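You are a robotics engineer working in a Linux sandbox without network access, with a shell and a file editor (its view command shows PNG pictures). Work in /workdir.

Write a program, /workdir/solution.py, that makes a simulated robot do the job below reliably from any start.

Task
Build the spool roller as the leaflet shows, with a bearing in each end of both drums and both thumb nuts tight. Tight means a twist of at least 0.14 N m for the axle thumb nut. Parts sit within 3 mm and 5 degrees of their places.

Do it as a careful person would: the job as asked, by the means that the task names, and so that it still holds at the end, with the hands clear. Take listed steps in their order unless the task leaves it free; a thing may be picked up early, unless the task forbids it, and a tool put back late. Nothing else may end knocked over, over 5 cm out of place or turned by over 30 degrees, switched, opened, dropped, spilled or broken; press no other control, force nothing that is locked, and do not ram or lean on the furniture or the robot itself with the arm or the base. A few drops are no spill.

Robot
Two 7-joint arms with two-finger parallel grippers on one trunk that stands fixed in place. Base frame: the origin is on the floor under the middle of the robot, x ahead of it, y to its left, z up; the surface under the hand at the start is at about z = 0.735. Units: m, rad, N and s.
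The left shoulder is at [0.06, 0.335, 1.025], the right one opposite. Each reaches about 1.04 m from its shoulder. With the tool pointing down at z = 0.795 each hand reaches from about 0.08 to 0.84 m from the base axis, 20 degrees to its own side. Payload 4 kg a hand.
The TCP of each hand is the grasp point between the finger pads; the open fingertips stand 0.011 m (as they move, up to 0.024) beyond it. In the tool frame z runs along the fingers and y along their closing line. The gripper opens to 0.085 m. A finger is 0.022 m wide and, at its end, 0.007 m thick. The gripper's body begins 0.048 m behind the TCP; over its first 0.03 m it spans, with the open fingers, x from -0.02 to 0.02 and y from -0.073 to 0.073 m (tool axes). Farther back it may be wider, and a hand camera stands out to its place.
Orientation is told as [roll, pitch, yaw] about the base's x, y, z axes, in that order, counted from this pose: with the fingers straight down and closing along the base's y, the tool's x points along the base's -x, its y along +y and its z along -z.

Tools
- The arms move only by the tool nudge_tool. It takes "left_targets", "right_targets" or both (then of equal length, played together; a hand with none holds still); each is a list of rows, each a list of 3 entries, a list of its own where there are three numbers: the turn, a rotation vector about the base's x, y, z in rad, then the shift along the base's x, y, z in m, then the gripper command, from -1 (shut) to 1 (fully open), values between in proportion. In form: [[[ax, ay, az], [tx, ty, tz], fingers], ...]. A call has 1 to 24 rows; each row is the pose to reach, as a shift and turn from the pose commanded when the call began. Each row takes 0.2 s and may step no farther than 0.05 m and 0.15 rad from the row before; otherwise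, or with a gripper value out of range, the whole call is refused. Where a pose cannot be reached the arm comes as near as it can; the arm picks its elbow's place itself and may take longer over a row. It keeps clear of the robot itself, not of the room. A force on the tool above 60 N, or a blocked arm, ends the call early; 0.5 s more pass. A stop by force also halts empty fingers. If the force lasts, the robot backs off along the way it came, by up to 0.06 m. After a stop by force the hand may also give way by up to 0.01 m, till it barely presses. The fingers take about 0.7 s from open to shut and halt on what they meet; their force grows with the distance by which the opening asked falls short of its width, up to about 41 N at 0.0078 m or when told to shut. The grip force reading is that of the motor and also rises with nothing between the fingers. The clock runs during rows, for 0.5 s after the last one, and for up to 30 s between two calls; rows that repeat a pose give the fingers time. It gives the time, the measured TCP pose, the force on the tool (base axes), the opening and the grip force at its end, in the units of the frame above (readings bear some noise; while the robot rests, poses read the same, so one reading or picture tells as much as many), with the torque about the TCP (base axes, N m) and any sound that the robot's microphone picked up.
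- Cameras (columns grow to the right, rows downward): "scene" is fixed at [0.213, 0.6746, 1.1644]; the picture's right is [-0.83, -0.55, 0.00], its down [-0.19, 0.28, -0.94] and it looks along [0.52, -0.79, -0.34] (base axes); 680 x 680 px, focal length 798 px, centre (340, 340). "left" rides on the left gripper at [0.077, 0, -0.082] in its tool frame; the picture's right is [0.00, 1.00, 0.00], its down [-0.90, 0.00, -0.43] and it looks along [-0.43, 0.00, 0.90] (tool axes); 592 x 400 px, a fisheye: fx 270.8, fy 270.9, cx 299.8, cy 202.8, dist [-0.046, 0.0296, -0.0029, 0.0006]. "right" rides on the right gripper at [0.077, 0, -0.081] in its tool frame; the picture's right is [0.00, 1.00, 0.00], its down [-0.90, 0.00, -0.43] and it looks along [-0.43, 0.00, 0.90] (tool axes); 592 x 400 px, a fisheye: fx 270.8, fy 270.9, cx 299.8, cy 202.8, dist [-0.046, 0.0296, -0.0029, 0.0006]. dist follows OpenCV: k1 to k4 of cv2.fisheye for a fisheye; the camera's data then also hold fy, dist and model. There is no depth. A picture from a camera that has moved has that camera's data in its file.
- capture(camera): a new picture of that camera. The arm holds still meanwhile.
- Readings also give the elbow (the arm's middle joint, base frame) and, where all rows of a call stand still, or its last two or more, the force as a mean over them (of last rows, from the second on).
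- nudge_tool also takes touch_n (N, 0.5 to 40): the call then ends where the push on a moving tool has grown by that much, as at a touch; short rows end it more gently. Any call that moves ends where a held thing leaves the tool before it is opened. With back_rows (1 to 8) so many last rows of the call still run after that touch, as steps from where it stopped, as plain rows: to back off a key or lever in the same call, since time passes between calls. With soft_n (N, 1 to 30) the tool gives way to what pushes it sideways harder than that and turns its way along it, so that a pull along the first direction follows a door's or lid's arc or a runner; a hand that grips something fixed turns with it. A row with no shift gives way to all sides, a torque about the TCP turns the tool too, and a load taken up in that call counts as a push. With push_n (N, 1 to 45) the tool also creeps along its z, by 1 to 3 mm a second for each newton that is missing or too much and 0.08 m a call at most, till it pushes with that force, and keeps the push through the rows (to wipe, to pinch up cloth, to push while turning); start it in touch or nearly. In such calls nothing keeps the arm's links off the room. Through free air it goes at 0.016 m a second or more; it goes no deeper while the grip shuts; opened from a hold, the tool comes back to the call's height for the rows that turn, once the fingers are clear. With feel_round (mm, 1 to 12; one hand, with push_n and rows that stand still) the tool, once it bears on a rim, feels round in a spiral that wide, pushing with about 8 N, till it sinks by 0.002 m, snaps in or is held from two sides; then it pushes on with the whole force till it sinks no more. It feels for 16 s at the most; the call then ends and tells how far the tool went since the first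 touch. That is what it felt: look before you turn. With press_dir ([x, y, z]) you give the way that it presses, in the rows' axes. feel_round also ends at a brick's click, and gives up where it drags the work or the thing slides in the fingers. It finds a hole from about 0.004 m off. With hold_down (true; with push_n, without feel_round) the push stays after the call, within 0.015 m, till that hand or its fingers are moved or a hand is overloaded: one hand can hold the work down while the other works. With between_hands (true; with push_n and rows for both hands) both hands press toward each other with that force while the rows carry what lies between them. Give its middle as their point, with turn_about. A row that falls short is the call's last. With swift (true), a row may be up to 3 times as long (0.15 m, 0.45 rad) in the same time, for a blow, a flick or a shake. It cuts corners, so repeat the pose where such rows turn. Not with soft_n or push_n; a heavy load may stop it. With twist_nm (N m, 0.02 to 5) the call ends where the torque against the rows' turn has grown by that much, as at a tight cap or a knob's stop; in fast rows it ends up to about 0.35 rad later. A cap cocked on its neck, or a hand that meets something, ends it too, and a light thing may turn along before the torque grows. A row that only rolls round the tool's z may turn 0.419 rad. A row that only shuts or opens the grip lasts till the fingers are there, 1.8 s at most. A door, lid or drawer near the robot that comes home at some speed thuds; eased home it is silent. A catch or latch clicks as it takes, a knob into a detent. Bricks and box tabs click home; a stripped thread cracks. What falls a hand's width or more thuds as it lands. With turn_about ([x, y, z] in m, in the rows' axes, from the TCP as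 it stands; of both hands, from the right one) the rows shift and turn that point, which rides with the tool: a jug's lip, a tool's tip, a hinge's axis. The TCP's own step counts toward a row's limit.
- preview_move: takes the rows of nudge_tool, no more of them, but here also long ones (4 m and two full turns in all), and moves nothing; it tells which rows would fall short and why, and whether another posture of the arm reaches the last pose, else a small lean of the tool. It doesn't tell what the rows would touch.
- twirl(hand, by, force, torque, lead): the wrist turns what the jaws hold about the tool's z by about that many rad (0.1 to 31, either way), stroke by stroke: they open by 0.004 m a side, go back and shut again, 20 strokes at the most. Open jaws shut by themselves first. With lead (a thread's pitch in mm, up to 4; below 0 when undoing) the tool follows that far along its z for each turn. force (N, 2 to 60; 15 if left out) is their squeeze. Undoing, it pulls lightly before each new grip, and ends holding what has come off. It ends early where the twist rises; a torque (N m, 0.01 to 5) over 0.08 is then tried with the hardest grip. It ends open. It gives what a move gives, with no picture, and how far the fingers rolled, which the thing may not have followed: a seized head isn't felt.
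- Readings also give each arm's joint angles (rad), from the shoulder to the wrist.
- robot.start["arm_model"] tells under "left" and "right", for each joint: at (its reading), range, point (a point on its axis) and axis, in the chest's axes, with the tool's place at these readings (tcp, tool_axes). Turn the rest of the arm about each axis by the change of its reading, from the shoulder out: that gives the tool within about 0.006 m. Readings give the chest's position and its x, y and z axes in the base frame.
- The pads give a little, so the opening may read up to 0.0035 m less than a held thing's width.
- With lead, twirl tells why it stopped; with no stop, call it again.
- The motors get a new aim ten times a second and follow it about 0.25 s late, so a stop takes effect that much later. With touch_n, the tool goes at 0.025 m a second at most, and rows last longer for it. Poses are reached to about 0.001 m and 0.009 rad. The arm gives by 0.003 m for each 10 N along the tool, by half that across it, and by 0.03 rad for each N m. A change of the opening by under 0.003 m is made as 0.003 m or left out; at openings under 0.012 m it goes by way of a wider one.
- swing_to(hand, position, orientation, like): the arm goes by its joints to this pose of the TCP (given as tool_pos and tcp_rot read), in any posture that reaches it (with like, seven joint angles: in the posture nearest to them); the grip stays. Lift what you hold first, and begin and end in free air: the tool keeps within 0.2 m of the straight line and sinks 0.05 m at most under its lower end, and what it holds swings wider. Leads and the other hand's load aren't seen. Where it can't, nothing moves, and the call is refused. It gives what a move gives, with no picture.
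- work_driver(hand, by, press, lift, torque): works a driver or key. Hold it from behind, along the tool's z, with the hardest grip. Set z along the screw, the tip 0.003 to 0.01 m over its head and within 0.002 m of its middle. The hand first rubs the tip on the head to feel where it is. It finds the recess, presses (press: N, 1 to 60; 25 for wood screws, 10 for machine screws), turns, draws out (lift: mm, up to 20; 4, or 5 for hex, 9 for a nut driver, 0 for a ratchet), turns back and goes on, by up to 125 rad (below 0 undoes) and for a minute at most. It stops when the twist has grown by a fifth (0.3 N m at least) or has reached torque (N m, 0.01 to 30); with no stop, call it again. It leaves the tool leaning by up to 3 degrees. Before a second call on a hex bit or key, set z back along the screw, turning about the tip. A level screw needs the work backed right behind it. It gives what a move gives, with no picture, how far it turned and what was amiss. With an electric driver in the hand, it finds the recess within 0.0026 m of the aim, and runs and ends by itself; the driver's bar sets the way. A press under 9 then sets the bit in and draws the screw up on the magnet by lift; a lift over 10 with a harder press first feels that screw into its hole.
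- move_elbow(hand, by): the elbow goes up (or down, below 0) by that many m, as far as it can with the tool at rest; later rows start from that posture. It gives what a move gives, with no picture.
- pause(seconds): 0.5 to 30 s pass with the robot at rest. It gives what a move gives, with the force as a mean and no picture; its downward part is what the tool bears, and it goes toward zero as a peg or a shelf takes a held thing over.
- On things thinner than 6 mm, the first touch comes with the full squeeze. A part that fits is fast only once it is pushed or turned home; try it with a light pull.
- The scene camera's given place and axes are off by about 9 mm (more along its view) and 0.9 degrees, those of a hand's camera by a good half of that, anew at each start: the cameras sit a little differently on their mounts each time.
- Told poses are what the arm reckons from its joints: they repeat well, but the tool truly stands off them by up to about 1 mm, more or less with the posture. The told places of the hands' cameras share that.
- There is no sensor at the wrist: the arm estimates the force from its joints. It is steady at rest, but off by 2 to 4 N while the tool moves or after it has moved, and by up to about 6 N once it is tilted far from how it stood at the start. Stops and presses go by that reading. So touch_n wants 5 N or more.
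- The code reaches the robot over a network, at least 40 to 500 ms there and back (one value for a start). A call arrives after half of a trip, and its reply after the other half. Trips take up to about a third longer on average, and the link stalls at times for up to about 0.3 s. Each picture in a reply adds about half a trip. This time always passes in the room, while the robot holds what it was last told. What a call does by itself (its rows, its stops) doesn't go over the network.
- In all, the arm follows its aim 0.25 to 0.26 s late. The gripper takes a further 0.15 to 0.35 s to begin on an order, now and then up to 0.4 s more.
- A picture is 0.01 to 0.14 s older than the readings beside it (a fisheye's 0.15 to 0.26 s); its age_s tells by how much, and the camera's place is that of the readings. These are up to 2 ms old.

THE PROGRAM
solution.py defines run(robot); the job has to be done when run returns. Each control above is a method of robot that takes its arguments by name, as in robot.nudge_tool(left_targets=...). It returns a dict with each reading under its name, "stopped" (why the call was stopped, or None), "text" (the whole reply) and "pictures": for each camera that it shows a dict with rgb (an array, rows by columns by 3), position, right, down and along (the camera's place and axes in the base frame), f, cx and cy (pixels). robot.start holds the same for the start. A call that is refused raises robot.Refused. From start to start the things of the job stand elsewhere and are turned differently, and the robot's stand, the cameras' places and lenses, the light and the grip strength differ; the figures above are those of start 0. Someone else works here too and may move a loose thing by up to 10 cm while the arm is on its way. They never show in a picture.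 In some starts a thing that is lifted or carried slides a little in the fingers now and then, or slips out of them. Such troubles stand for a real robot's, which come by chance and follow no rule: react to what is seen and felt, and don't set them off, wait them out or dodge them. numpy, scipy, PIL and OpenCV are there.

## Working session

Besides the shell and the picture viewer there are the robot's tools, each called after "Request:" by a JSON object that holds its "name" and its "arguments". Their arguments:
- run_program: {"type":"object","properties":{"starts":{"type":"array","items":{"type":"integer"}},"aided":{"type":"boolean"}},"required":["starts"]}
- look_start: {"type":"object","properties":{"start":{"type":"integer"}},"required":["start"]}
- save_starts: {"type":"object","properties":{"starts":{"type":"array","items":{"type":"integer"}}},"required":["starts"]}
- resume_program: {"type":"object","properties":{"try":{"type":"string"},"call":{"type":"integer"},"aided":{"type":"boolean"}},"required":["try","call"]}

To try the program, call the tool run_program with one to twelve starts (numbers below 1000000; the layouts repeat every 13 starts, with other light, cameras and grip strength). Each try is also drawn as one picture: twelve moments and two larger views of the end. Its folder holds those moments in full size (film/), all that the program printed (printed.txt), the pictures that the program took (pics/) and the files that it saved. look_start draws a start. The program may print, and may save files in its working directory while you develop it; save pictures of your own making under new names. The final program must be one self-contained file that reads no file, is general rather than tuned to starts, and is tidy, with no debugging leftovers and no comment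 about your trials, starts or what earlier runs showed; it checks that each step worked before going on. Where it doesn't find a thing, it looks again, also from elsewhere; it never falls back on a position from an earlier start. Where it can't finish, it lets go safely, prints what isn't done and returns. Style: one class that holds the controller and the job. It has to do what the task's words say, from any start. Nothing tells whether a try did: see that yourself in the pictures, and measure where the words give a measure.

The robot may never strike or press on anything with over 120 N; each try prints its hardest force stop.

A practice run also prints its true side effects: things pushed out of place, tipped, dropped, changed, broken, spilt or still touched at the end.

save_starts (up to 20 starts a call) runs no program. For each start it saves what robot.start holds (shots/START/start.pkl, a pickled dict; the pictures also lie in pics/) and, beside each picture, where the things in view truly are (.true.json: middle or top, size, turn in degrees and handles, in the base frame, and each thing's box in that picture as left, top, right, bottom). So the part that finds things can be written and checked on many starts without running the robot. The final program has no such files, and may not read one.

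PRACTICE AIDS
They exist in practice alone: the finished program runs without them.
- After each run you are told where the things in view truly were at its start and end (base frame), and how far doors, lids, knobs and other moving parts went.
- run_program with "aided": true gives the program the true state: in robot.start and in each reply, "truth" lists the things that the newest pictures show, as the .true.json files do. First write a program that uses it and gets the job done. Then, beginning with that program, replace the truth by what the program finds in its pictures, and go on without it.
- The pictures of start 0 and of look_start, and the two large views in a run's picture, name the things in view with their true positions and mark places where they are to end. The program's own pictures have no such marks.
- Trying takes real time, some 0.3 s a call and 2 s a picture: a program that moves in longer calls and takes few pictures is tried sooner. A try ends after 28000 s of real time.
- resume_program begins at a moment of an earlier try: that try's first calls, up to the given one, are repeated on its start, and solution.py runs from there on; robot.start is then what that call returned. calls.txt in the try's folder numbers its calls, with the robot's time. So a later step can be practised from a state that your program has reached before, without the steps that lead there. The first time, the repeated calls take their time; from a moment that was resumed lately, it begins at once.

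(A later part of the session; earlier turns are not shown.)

View /workdir/v/a.png

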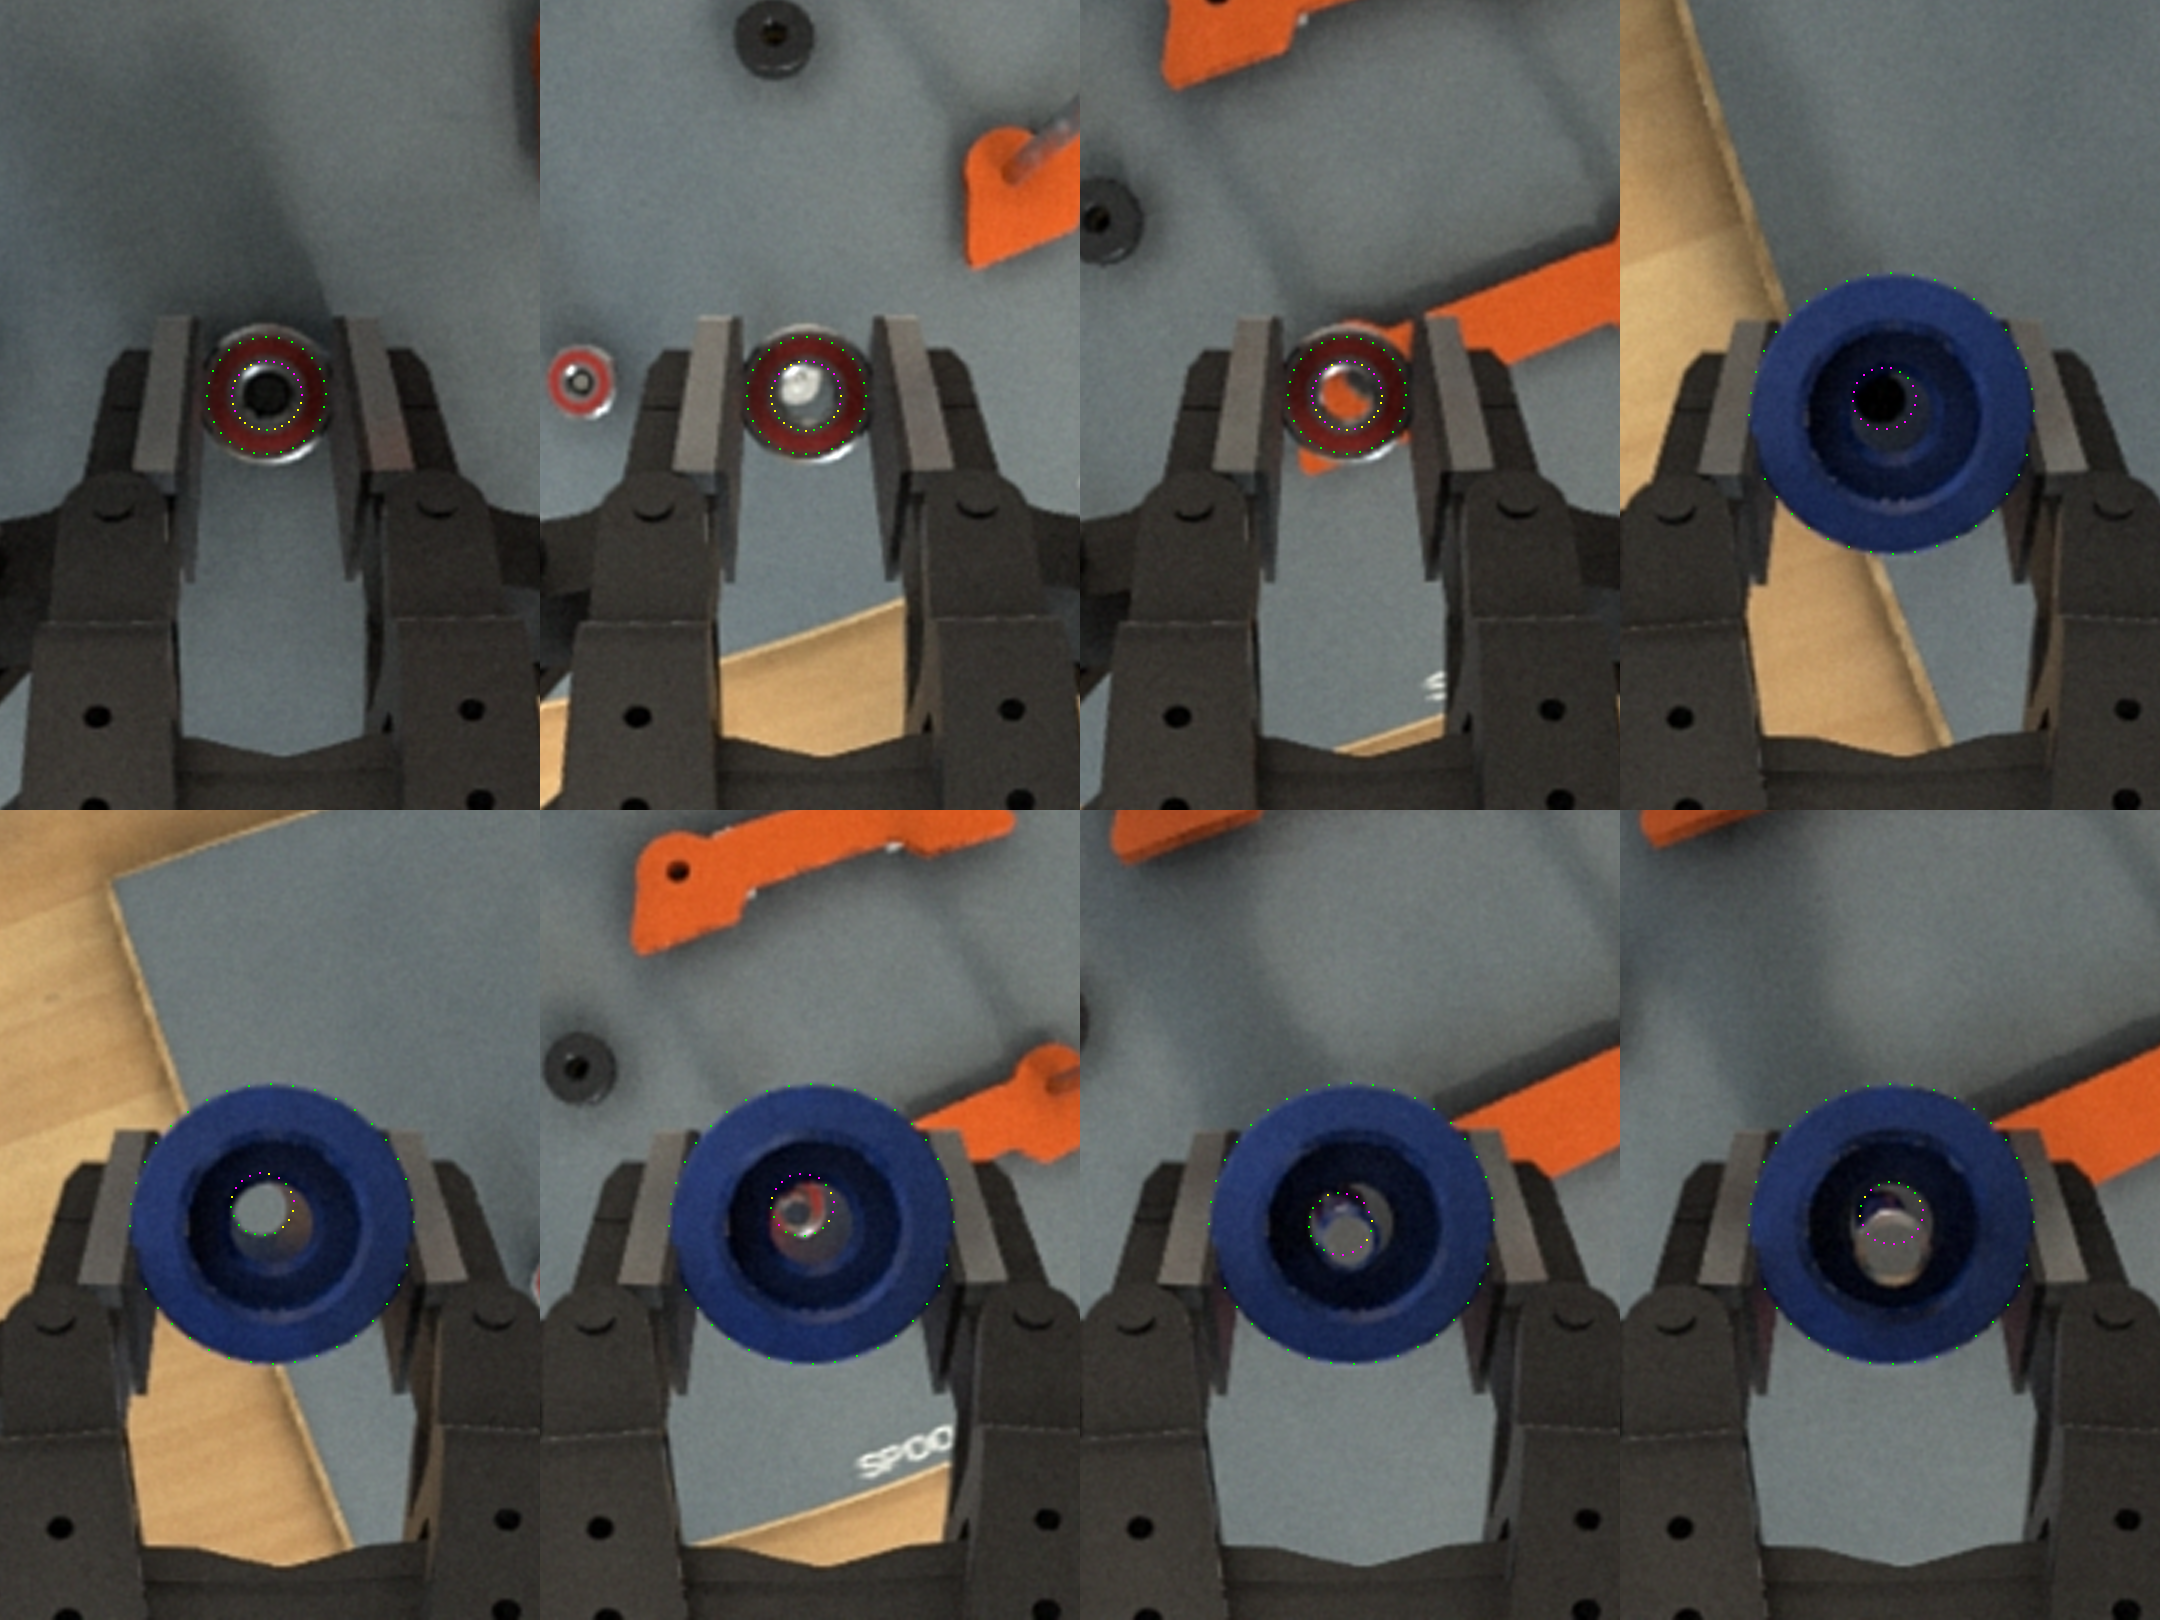

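```bash
cd /workdir && ls && cat build.sh && cat src/a_geometry.py
```

```text
__pycache__
build.sh
core.py
d10.npy
dv.py
geo.py
last.sh
lib.py
m1.py
mont.py
mounts.pkl
pics
runs
shots
show.py
solution.py
src
start0
summ.py
t1.py
t2.py
t3.py
t4.py
t5.py
t6.py
t7.py
v
#!/bin/bash
cd /workdir; cat src/[a-y]_*.py > core.py
"""Builds the spool roller: two bearings, two drums, two more bearings, the loose cheek, two thumb nuts.

Parts are found by colour and measured by fitting their outlines to the pictures.  Every move is
checked against solid models of the hands and of the things on the table.
"""
from itertools import product
from types import SimpleNamespace

import cv2
import numpy as np
from scipy.linalg import block_diag
from scipy.spatial.transform import Rotation

cv2.setNumThreads(1)

MM = 0.001
UP = np.array([0.0, 0.0, 1.0])
TABLE = 0.735
BOARD = TABLE + 11 * MM
HANDS = ("left", "right")
OTHER = {"left": "right", "right": "left"}
SIDE = {"left": 1.0, "right": -1.0}


# ---------------------------------------------------------------- poses (4 x 4 matrices)

def unit(v):
    return v / (np.linalg.norm(v, axis=-1, keepdims=True) + 1e-12)


def turn(vector):
    return Rotation.from_rotvec(vector).as_matrix()


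def turn_vector(matrix):
    return Rotation.from_matrix(matrix).as_rotvec()


def frame(position=(0, 0, 0), rotation=np.eye(3)):
    pose = np.eye(4)
    pose[:3, :3], pose[:3, 3] = rotation, position
    return pose


def apply(pose, points):
    return np.asarray(points) @ pose[:3, :3].T + pose[:3, 3]


def shifted(pose, shift):
    return frame(pose[:3, 3] + shift, pose[:3, :3])


def nudged(pose, twist):
    """The pose shifted and turned about its own origin, both in base axes."""
    return frame(pose[:3, 3] + twist[:3], turn(twist[3:]) @ pose[:3, :3])


def twist_between(start, end):
    return np.r_[end[:3, 3] - start[:3, 3], turn_vector(end[:3, :3] @ start[:3, :3].T)]


def heading(vector):
    return np.degrees(np.arctan2(vector[1], vector[0]))


def wrapped(degrees):
    return (degrees + 180.0) % 360.0 - 180.0


def leaning(azimuth, tilt):
    """The rotation whose z leans by tilt from straight up toward azimuth (degrees)."""
    return turn(np.radians(azimuth) * UP) @ turn([0, np.radians(tilt), 0])


def pointing(azimuth, tilt):
    """Tool axes with the fingers tilted from straight down toward azimuth, the camera ahead."""
    return leaning(azimuth, -tilt) @ np.diag([1.0, -1.0, -1.0])


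def tilt_of(pose):
    return np.degrees(np.arccos(np.clip(pose[2, 2], -1, 1)))


# ---------------------------------------------------------------- solids
# One row a solid: centre, half sizes, round or not, colour, axes.

PLAIN, ORANGE, BLUE, RED, BRASS, BLACK, STEEL, GREY, HOLE, BORE, EYE, CREASE = range(12)
NO_SOLIDS = np.zeros((0, 17))


def block(centre, half, colour=PLAIN, rotation=np.eye(3)):
    return np.r_[np.array(centre) * MM, np.array(half) * MM, 0, colour, rotation.ravel()][None]


def rod(radius, low, high, colour=PLAIN, x=0.0):
    solid = block((x, 0, (low + high) / 2), (radius, radius, (high - low) / 2), colour)
    solid[0, 6] = 1
    return solid


def placed(solids, pose):
    solids = solids.copy()
    solids[:, :3] = apply(pose, solids[:, :3])
    solids[:, 8:] = (pose[:3, :3] @ solids[:, 8:].reshape(-1, 3, 3)).reshape(-1, 9)
    return solids


def in_solid_axes(vectors, solids):
    axes = solids[:, 8:].reshape(-1, 3, 3).transpose(1, 0, 2).reshape(3, -1)
    return (vectors @ axes).reshape(len(vectors), len(solids), 3)


def local_points(points, solids):
    return in_solid_axes(points, solids) - np.einsum("mi,mij->mj", solids[:, :3], solids[:, 8:].reshape(-1, 3, 3))


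def distances(points, solids):
    """Signed distance of each point from each solid."""
    local = local_points(points, solids)
    beyond = np.abs(local) - solids[:, 3:6]
    rods = solids[:, 6] > 0
    beyond[:, rods, 0] = np.hypot(local[:, rods, 0], local[:, rods, 1]) - solids[rods, 3]
    beyond[:, rods, 1] = -1
    return np.linalg.norm(np.maximum(beyond, 0), axis=2) + np.minimum(beyond.max(2), 0)


def ray_depths(origin, rays, solids):
    """How far each ray runs to each solid; infinite where it misses."""
    start, way = local_points(origin[None], solids), in_solid_axes(rays, solids) + 1e-12
    middle, spread = -start / way, solids[:, 3:6] / np.abs(way)
    rods = solids[:, 6] > 0
    s, w = start[:, rods, :2], way[:, rods, :2]
    square = (w * w).sum(2)
    nearest = -(s * w).sum(2) / square
    inside = nearest ** 2 - ((s * s).sum(2) - solids[rods, 3] ** 2) / square
    middle[:, rods, 0], spread[:, rods, 0] = nearest, np.sign(inside) * np.sqrt(np.abs(inside))
    enter, leave = (middle - spread).max(2), (middle + spread).min(2)
    return np.where((enter < leave) & (enter > 0), enter, np.inf)


def as_balls(solids):
    """Balls (centre, radius) that fill the solids."""
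    balls = []
    for solid in solids:
        half = solid[3:6]
        radius = max(half.min(), half.max() / 12)
        room = np.maximum(half - radius, 0)
        steps = [np.linspace(-r, r, int(np.ceil(1.8 * r / radius)) + 1) for r in room]
        centres = np.array(list(product(*steps)))
        if solid[6]:
            centres[:, :2] *= np.minimum(1, room[0] / (np.hypot(*centres[:, :2].T) + 1e-9))[:, None]
        balls.append(np.c_[centres @ solid[8:].reshape(3, 3).T + solid[:3], np.full(len(centres), radius)])
    return np.vstack(balls)


def fingertip(opening):
    """How far the fingertips stand beyond the TCP."""
    return np.interp(opening, [0.025, 0.045, 0.06, 0.085], [0.024, 0.022, 0.019, 0.011])


def hand_solids(opening):
    """Fingers, gripper, camera and last arm link, in the tool frame."""
    gap, tip = opening / MM / 2, fingertip(opening) / MM
    solids = [block((0, 0, -66), (20, max(60, gap + 31), 18)), rod(42, -150, -72), rod(47, -360, -140),
              block((84, 0, -97), (17, 17, 17)), block((55, 0, -112), (25, 12, 12)),
              block((-45, 0, -115), (12, 20, 22)), block((55, 0, -165), (25, 45, 20))]
    for side in (-1, 1):
        solids += [block((0, side * (gap + 3.75), tip - 19), (11, 3.75, 19)),
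                   block((0, side * (gap + 9), tip - 30), (11, 6, 11)),
                   block((0, side * (gap + 16), tip - 53), (19, 17, 15))]
    return np.vstack(solids)


# ---------------------------------------------------------------- outlines
# One row a point of an edge: place, tangent, outward direction, the normals of the two faces that
# meet there, colour, and how squarely the first face has to be seen.

def edge_rows(points, tangents, outward, first, second, colour, squareness=0.0):
    columns = [np.broadcast_to(c, points.shape) for c in (points * MM, tangents, outward, first, second)]
    return np.c_[np.hstack(columns), np.full(len(points), colour), np.full(len(points), squareness)]


def circle(radius, count, x=0.0):
    angle = (np.arange(count) + 0.5) * 2 * np.pi / count
    normals = np.c_[np.cos(angle), np.sin(angle), 0 * angle]
    return radius * normals + [x, 0, 0], normals


def polygon(corners, step):
    """Points and outward normals along a counterclockwise line."""
    points, normals = [], []
    for a, b in zip(corners, corners[1:]):
        way = np.r_[np.subtract(b, a), 0]
        count = max(1, round(np.linalg.norm(way) / step))
        points += [np.r_[a, 0] + way * (k + 0.5) / count for k in range(count)]
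        normals += [np.cross(unit(way), UP)] * count
    return np.array(points), np.array(normals)


def rims(line, low, high, colour):
    """The lower and upper edge of a wall that stands on the line."""
    points, normals = line
    return np.vstack([edge_rows(points + z * UP, np.cross(UP, normals), normals + cap, cap, normals, colour)
                      for z, cap in ((low, -UP), (high, UP))])


def flanks(radius, low, high, count, colour, x=0.0):
    """Lines along a cylinder, of which a camera sees the two at its sides."""
    points, normals = circle(radius, 36, x)
    half = turn(UP * np.pi / 36)
    return np.vstack([edge_rows(points + z * UP, UP, normals, normals @ half, normals @ half.T, colour)
                      for z in np.linspace(low, high, count + 2)[1:-1]])


def marking(line, z, facing, colour, inward=False, squareness=0.3):
    """The border of a patch of colour on a flat face."""
    points, normals = line
    return edge_rows(points + z * UP, np.cross(UP, normals), -normals if inward else normals, facing * UP,
                     0 * UP, colour, squareness)


def placed_edges(edges, pose):
    edges = edges.copy()
    edges[:, :15] = (edges[:, :15].reshape(-1, 3) @ pose[:3, :3].T).reshape(-1, 15)
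    edges[:, :3] += pose[:3, 3]
    return edges


# ---------------------------------------------------------------- the kit (mm, about each part's middle)

AXLE_X = 50.0


def cheek_model(with_axles):
    lobe = [(AXLE_X + 15 * np.cos(a), 15 * np.sin(a)) for a in np.radians(np.linspace(15, 142, 13))]
    half = [(0, -13), (28, -13), (36, -23), (72.6, -23), (72.9, -18.5), (66, -2)] + lobe + [(36, 8.7), (0, 9.3)]
    corners = half + [(-x, y) for x, y in half[-2::-1]]
    solids, edges = [block((0, -2, 0), (50, 10.5, 3.5), ORANGE)], [rims(polygon(corners, 3), -3.5, 3.5, ORANGE)]
    for x in (-AXLE_X, AXLE_X):
        solids += [rod(14.6, -3.5, 3.5, ORANGE, x), block((1.02 * x, -11, 0), (14.5, 11.5, 3.5), ORANGE),
                   block((1.3 * x, -19, 0), (6, 3.5, 3.5), ORANGE)]
        if with_axles:
            solids.append(rod(4, 3.5, 92.5, STEEL, x))
        else:
            points, normals = circle(4.3, 20, x)
            edges.append(rims((points, -normals), -3.5, 3.5, EYE))
    return SimpleNamespace(solids=np.vstack(solids), edges=np.vstack(edges), colour=ORANGE, radius=20 * MM,
                           height=7 * MM)


def bearing_model():
    edges = [marking(circle(radius, 28), 3.5 * end, end, RED, inward)
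             for end in (-1, 1) for radius, inward in ((9.5, False), (5.6, True))]
    return SimpleNamespace(solids=rod(11, -3.5, 3.5), edges=np.vstack(edges), colour=RED, radius=11 * MM,
                           height=7 * MM)


def drum_model():
    solids = [rod(15, -37, 37, BLUE), rod(18, -37, -34, BLUE), rod(18, 34, 37, BLUE)]
    edges = [rims(circle(18, 40), -37, -34, BLUE), rims(circle(18, 40), 34, 37, BLUE), flanks(15, -34, 34, 14, BLUE)]
    edges += [marking(circle(6.5, 20), -30 * end, end, BORE, squareness=0.992) for end in (-1, 1)]
    return SimpleNamespace(solids=np.vstack(solids), edges=np.vstack(edges), colour=BLUE, radius=18 * MM,
                           height=74 * MM)


def nut_model():
    solids = [rod(12.2, -2.5, 7, BLACK), rod(7.5, -7, -2.5, BRASS)]
    edges = [rims(circle(12.2, 32), -2.5, 7, BLACK), flanks(12.2, -2.5, 7, 3, BLACK),
             marking(circle(4, 16), 7, 1, HOLE), marking(circle(4, 10), -7, -1, HOLE, squareness=0.6),
             rims(circle(7.5, 24), -7, -2.5, BRASS), flanks(7.5, -7, -2.5, 2, BRASS)]
    return SimpleNamespace(solids=np.vstack(solids), edges=np.vstack(edges), colour=BLACK, radius=12.2 * MM,
                           height=14 * MM)


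def board_model():
    line = polygon([(-300, -150), (300, -150), (300, 150), (-300, 150), (-300, -150)], 15)
    return SimpleNamespace(solids=block((0, 0, -5.5), (300, 150, 5.5)), colour=GREY,
                           edges=marking(line, 0, 1, GREY, squareness=0.1))


MODELS = {"axle cheek": cheek_model(True), "loose cheek": cheek_model(False), "bearing": bearing_model(),
          "drum": drum_model(), "nut": nut_model(), "board": board_model()}
AXLE_EDGES = np.vstack([flanks(4, 20, 90, 12, STEEL, x) for x in (-AXLE_X, AXLE_X)])
LEAFLET_SLOPE = turn([np.radians(-25), 0, 0])
LEAFLET = block((0, 240, 115), (260, 25, 150), PLAIN, LEAFLET_SLOPE)
PEG = np.vstack([rod(4, 0, 11), rod(8, 0, 7)])
TABLE_TOP = block((700, 0, TABLE / MM - 50), (900, 1200, 50))
```

```bash
cd /workdir && cat src/b_vision.py && cat dv.py
```

```text
# ---------------------------------------------------------------- pictures

# For each colour: weights of red, green and blue that make it stand out, and the least step of that
# sum, as a share of the brightness, that counts as an edge.  No weights: any change counts.
CUES = {ORANGE: ((1, -1, 0), 0.25), EYE: ((1, -1, 0), 0.25), BLUE: ((-0.5, -0.5, 1), 0.25),
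        RED: ((1, -0.5, -0.5), 0.25), BRASS: ((0, 1, -1), 0.2), GREY: ((-1, 0, 1), 0.15),
        HOLE: ((-0.33, -0.33, -0.33), 0.25), BORE: ((0.5, 0.5, 0), 0.25),
        BLACK: ((0, 0, 0), 0.12), STEEL: ((0, 0, 0), 0.12), CREASE: ((0, 0, 0), 0.12)}
CUE_TABLE = np.array([np.r_[CUES.get(colour, ((0, 0, 0), 1))] for colour in range(CREASE + 1)], np.float32)


def camera_pose(picture):
    axes = np.column_stack([picture["right"], picture["down"], picture["along"]])
    return frame(picture["position"], Rotation.from_matrix(axes).as_matrix())


def lens_factor(picture, angle):
    return 1 + sum(k * angle ** (2 * n + 2) for n, k in enumerate(picture["dist"]))


def focal_lengths(picture):
    return np.array([picture["f"], picture.get("fy", picture["f"])])


def project(view, points):
    picture, local = view.picture, (points - view.pose[:3, 3]) @ view.pose[:3, :3]
    if "dist" in picture:
        off_axis = np.hypot(local[..., 0], local[..., 1]) + 1e-12
        angle = np.minimum(np.arctan2(off_axis, local[..., 2]), 1.5)
        scale = angle * lens_factor(picture, angle) / off_axis
    else:
        scale = 1 / np.maximum(local[..., 2], 1e-3)
    return local[..., :2] * scale[..., None] * focal_lengths(picture) + [picture["cx"], picture["cy"]]


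def rays_through(view, pixels):
    picture = view.picture
    flat = (np.asarray(pixels, float) - [picture["cx"], picture["cy"]]) / focal_lengths(picture)
    if "dist" in picture:
        angle = off_axis = np.hypot(flat[:, 0], flat[:, 1]) + 1e-12
        for _ in range(6):
            angle = off_axis / lens_factor(picture, angle)
        flat = flat * (np.tan(np.minimum(angle, 1.5)) / off_axis)[:, None]
    return unit(np.c_[flat, np.ones(len(flat))]) @ view.pose[:3, :3].T


def on_level(view, rays, z):
    eye = view.pose[:3, 3]
    return eye + rays * ((z - eye[2]) / np.minimum(rays[:, 2], -0.02))[:, None]


def in_picture(view, pixels, border=6):
    picture = view.picture
    rows, columns = picture["rgb"].shape[:2]
    inside = (np.abs(pixels - [columns / 2, rows / 2]) < [columns / 2 - border, rows / 2 - border]).all(-1)
    if "dist" in picture:
        inside &= np.hypot(pixels[..., 0] - columns / 2, pixels[..., 1] - rows / 2) < columns / 2 - border - 6
    return inside


def sample(view, pixels):
    pixels = pixels.astype(np.float32)
    return cv2.remap(view.picture["rgb"], pixels[..., 0], pixels[..., 1], cv2.INTER_LINEAR).astype(np.float32)


def standout(rgb, colour):
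    return rgb @ CUE_TABLE[colour, :3] / (rgb.mean(-1) + 10)


def near_sight(eye, centre, radius, solids):
    """The solids that may cover, or lie behind, a ball as seen from the eye."""
    way, offsets = unit(centre - eye), solids[:, :3] - eye
    along = offsets @ way
    aside = np.linalg.norm(offsets - along[:, None] * way, axis=1)
    cone = 1.2 * radius * np.maximum(along / np.linalg.norm(centre - eye), 1)
    return solids[aside < np.linalg.norm(solids[:, 3:6], axis=1) + cone]


def seen_edges(view, edges, solids):
    """Those edge points that the view should show, with the direction across the edge."""
    eye = view.pose[:3, 3]
    back = unit(eye - edges[:, :3])
    shown = ((back * edges[:, 9:12]).sum(1) > edges[:, 16]) != ((back * edges[:, 12:15]).sum(1) > 0)
    edges, back = edges[shown], back[shown]
    shown = in_picture(view, project(view, edges[:, :3]))
    edges, back = edges[shown], back[shown]
    across = unit(np.cross(edges[:, 3:6], back))
    across *= np.sign((across * edges[:, 6:9]).sum(1))[:, None]
    if len(edges):
        centre = edges[:, :3].mean(0)
        solids = near_sight(eye, centre, np.linalg.norm(edges[:, :3] - centre, axis=1).max(), solids)
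        probes = edges[:, :3] + 0.8 * MM * across + 0.3 * MM * edges[:, 9:12] - eye
        depths = ray_depths(eye, unit(probes), solids)
        covered = depths < np.linalg.norm(probes, axis=1)[:, None] - 1 * MM
        covered[edges[:, 15] == BORE] &= solids[:, 7] != BLUE
        blended = np.isfinite(depths) & (solids[:, 7] == edges[:, 15:16])
        shown = ~(covered | blended).any(1)
        edges, across = edges[shown], across[shown]
    return edges[:, :3], across, edges[:, 15].astype(int)


def edge_offsets(view, points, across, colours, reach):
    """Searches across each edge point for the edge: its offset in pixels, and whether there is one."""
    pixel = np.linalg.norm(points - view.pose[:3, 3], axis=1) / view.picture["f"]
    steps = np.arange(-reach - 2.5, reach + 2.6, 0.5)
    rgb = sample(view, project(view, points[:, None] + (across * pixel[:, None])[:, None] * steps[:, None]))
    weights, least = CUE_TABLE[colours, :3], CUE_TABLE[colours, 3]
    level, brightness = np.einsum("nkc,nc->nk", rgb, weights), rgb.mean(2) + 10
    by_hue = np.abs(weights.sum(1)) < 0.1
    share = np.where(by_hue[:, None], level / brightness, np.sign(weights.sum(1))[:, None] * np.log(brightness))
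    drop = share[:, :-4] - share[:, 4:]
    slope = np.maximum(level[:, :-2] - level[:, 2:], 0)[:, 1:-1]
    free = ~weights.any(1)
    if free.any():
        logs = np.log(rgb[free] + 10)
        drop[free] = np.sqrt(((logs[:, :-4] - logs[:, 4:]) ** 2).mean(2))
        slope[free] = ((rgb[free][:, :-2] - rgb[free][:, 2:]) ** 2).sum(2)[:, 1:-1]
    steps = steps[2:-2]
    rows = np.arange(len(points))
    best = 3 + (drop * np.exp(-0.5 * (steps / reach) ** 2))[:, 3:-3].argmax(1)
    window = best[:, None] + np.arange(-3, 4)
    mass = slope[rows[:, None], window] ** 2 + 1e-6
    peak = drop[rows, best]
    found = (peak > least) & (peak >= 0.9 * drop[rows[:, None], window].max(1))
    glow = 0.25 * np.isin(colours, (ORANGE, EYE)) - 0.3 * (colours == BLUE)
    return (mass * steps[window]).sum(1) / mass.sum(1) - glow, found, pixel


def edge_pulls(view, edges, solids, reach):
    """For the edges found: their points, the pixels that a metre of shift is worth, their offsets.

    Also, by colour, how many edge points the view should show and how many it does show in place.
    """
    points, across, colours = seen_edges(view, edges, solids)
    if len(points) < 6:
        return np.zeros((0, 3)), np.zeros((0, 3)), np.zeros(0), np.zeros((2, len(CUE_TABLE)))
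    offsets, found, pixel = edge_offsets(view, points, across, colours, reach)
    in_place = found / (1 + (offsets / 1.3) ** 4)
    counts = [np.bincount(colours, weights, len(CUE_TABLE)) for weights in (None, in_place)]
    return points[found], (across / pixel[:, None])[found], offsets[found], np.array(counts)


def fit(things, views, obstacles, reaches=(6, 3, 2, 2), mount=None):
    """Moves the things until their outlines lie on the edges in the views, and notes how well they do.

    A thing's leeway says how far it may shift and turn; all views but the last may slip a little.
    Given the leeway of the camera on its mount, this corrects the camera too and returns that.
    """
    slips = [SLIP] * (len(views) - 1) + [SLIP * (1e-3 if mount is None else 1)]
    leeways = [thing.leeway for thing in things] + slips + [SLIP * 1e-3 if mount is None else mount]
    stiffness = block_diag(*[np.linalg.inv(leeway @ leeway.T) for leeway in leeways])
    state = np.zeros((len(leeways), 6))
    starts = [thing.pose for thing in things]
    for reach in reaches:
        solids = np.vstack([obstacles] + [placed(thing.solids, thing.pose) for thing in things])
        counts = np.zeros((len(things), len(views), 2, len(CUE_TABLE)))
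        rows, offsets = [], []
        for v, view in enumerate(views):
            mounted = view.pose @ nudged(np.eye(4), state[-1])
            slipped = SimpleNamespace(picture=view.picture, pose=nudged(mounted, state[len(things) + v]))
            eye, axes, blockers = slipped.pose[:3, 3], slipped.pose[:3, :3], np.vstack([solids, view.hands])
            for n, thing in enumerate(things):
                points, pull, offset, counts[n, v] = edge_pulls(slipped, placed_edges(thing.edges, thing.pose),
                                                                blockers, reach)
                row, lever = np.zeros((len(pull), len(leeways), 6)), np.cross(points - eye, pull)
                row[:, n] = np.c_[pull, np.cross(points - thing.pose[:3, 3], pull)]
                row[:, len(things) + v] = -np.c_[pull, lever]
                row[:, -1] = -np.c_[pull @ axes, lever @ axes]
                rows.append(row.reshape(len(pull), state.size))
                offsets.append(offset)
        rows, offsets = np.vstack(rows), np.concatenate(offsets)
        step = np.zeros(state.size)
        for softness in (reach / 2, reach / 3, reach / 4):
            weighted = rows.T / (1 + ((offsets - rows @ step) / softness) ** 2)
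            step = np.linalg.solve(weighted @ rows + stiffness, weighted @ offsets - stiffness @ state.ravel())
        state += step.reshape(-1, 6)
        for thing, start, twist, count in zip(things, starts, state, counts):
            thing.pose, thing.expected, thing.matched = nudged(start, twist), count[:, 0], count[:, 1]
            thing.match = thing.matched.sum() / (thing.expected.sum() + 5)
    return nudged(np.eye(4), state[-1])


def leeway_of(shift, turns, axes=np.eye(3)):
    """Standard deviations (mm, degrees) along and about the given axes."""
    return np.kron(np.eye(2), axes) @ np.diag(np.r_[np.multiply(shift, MM), np.radians(turns)])


SLIP = leeway_of((0.5, 0.5, 0.5), (0.12, 0.12, 0.12))
RESTING = leeway_of((10, 10, 0.05), (0.02, 0.02, 15))
LEVEL = leeway_of((10, 10, 5), (0.02, 0.02, 15))
FREE = leeway_of((6, 6, 3), (15, 15, 15))


def new_thing(kind, pose, leeway=RESTING):
    model = MODELS[kind]
    return SimpleNamespace(kind=kind, pose=pose, leeway=leeway, solids=model.solids, edges=model.edges, match=0.0)
from core import *
import core,pickle,json,glob,time
from PIL import Image,ImageDraw
np.set_printoptions(suppress=True,precision=4,linewidth=200)
R0=np.diag([-1.,1,-1])
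def tool(read,h): return frame(read[h+'_tool_pos'],Rotation.from_euler('xyz',read[h+'_tcp_rot']).as_matrix()@R0)
def mkview(cam,pic,read,mount=None):
    hands=np.vstack([placed(hand_solids(read[h+'_grip_width']),tool(read,h)) for h in HANDS])
    T=camera_pose(pic)
    return SimpleNamespace(camera=cam,picture=pic,told=T,pose=T if mount is None else T@mount,hands=hands,read=read)
def load(run):
    L=pickle.load(open(run+'/log.pkl','rb')); V=[mkview(l['cam'],l['pic'],l['read']) for l in L]
    for h in HANDS:
        vs=[v for v in V if v.camera==h]
        if vs: rel=np.linalg.inv(tool(vs[0].read,h))@vs[0].told
        for v in vs: v.pose=v.told=tool(v.read,h)@rel
    return V,L
def truth(k):
    th={}
    for c in ['scene','left','right']:
        for t in json.load(open(f'/workdir/shots/{k%13}/pics/000_{c}.true.json'))['things']: th[(t['name'],tuple(t['centre']))]=t
    return list(th.values())
KIND={'drum bearing':'bearing','roller drum':'drum','axle thumb nut':'nut','loose cheek':'loose cheek','axle cheek':'axle cheek'}
def tthing(t):
    k=KIND[t['name']]; c=np.array(t['centre'],float); R=turn(UP*np.radians(t['yaw']))
    if 'cheek' in k: c=c+R[:,1]*0.004; c[2]=t['foot_top_z'][0]+0.0035
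    if k=='bearing': c[2]=np.mean(t['foot_top_z'])
    return new_thing(k,frame(c,R))
def overlay(view,things,obst=None,sc=2,box=None,hand=False):
    im=cv2.resize(view.picture['rgb'],None,fx=sc,fy=sc,interpolation=cv2.INTER_CUBIC)
    solids=np.vstack([view.hands]+[placed(t.solids,t.pose) for t in things]+([] if obst is None else [obst]))
    if hand:
        h,w=view.picture['rgb'].shape[:2]; g=np.stack(np.meshgrid(np.arange(0,w,2.),np.arange(0,h,2.)),-1)
        S=view.hands if obst is None else np.vstack([view.hands,obst])
        d=ray_depths(view.pose[:3,3],rays_through(view,g.reshape(-1,2)),S); m=np.where(np.isfinite(d.min(1)),d.argmin(1),-1).reshape(g.shape[:2])
        e=(m!=np.roll(m,1,0))|(m!=np.roll(m,1,1)); 
        for y,x in zip(*np.nonzero(e)): im[int(y*2*sc),int(x*2*sc)]=(0,255,255); 
    for t in things:
        P,A,C=seen_edges(view,placed_edges(t.edges,t.pose),solids)
        if len(P)<1: continue
        o,f,px=edge_offsets(view,P,A,C,2)
        for uv,oo,ff in zip(project(view,P),o,f):
            x,y=((uv+.5)*sc-.5).round().astype(int)
            im[max(y-1,0):y+1,max(x-1,0):x+1]=(0,255,0) if ff and abs(oo)<1 else (255,255,0) if ff else (255,0,255)
    if box is not None: im=im[int(box[1]*sc):int(box[3]*sc),int(box[0]*sc):int(box[2]*sc)]
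    return im
def sheet(ims,cols,out='v/a.png'):
    h=max(i.shape[0] for i in ims); w=max(i.shape[1] for i in ims)
    W=np.zeros((h*((len(ims)+cols-1)//cols),w*cols,3),np.uint8)
    for k,i in enumerate(ims): W[(k//cols)*h:(k//cols)*h+i.shape[0],(k%cols)*w:(k%cols)*w+i.shape[1]]=i
    Image.fromarray(W).save(out)
NONE=np.zeros((0,17))
HM=np.diag(np.r_[[.005]*3,[.008]*3])
```

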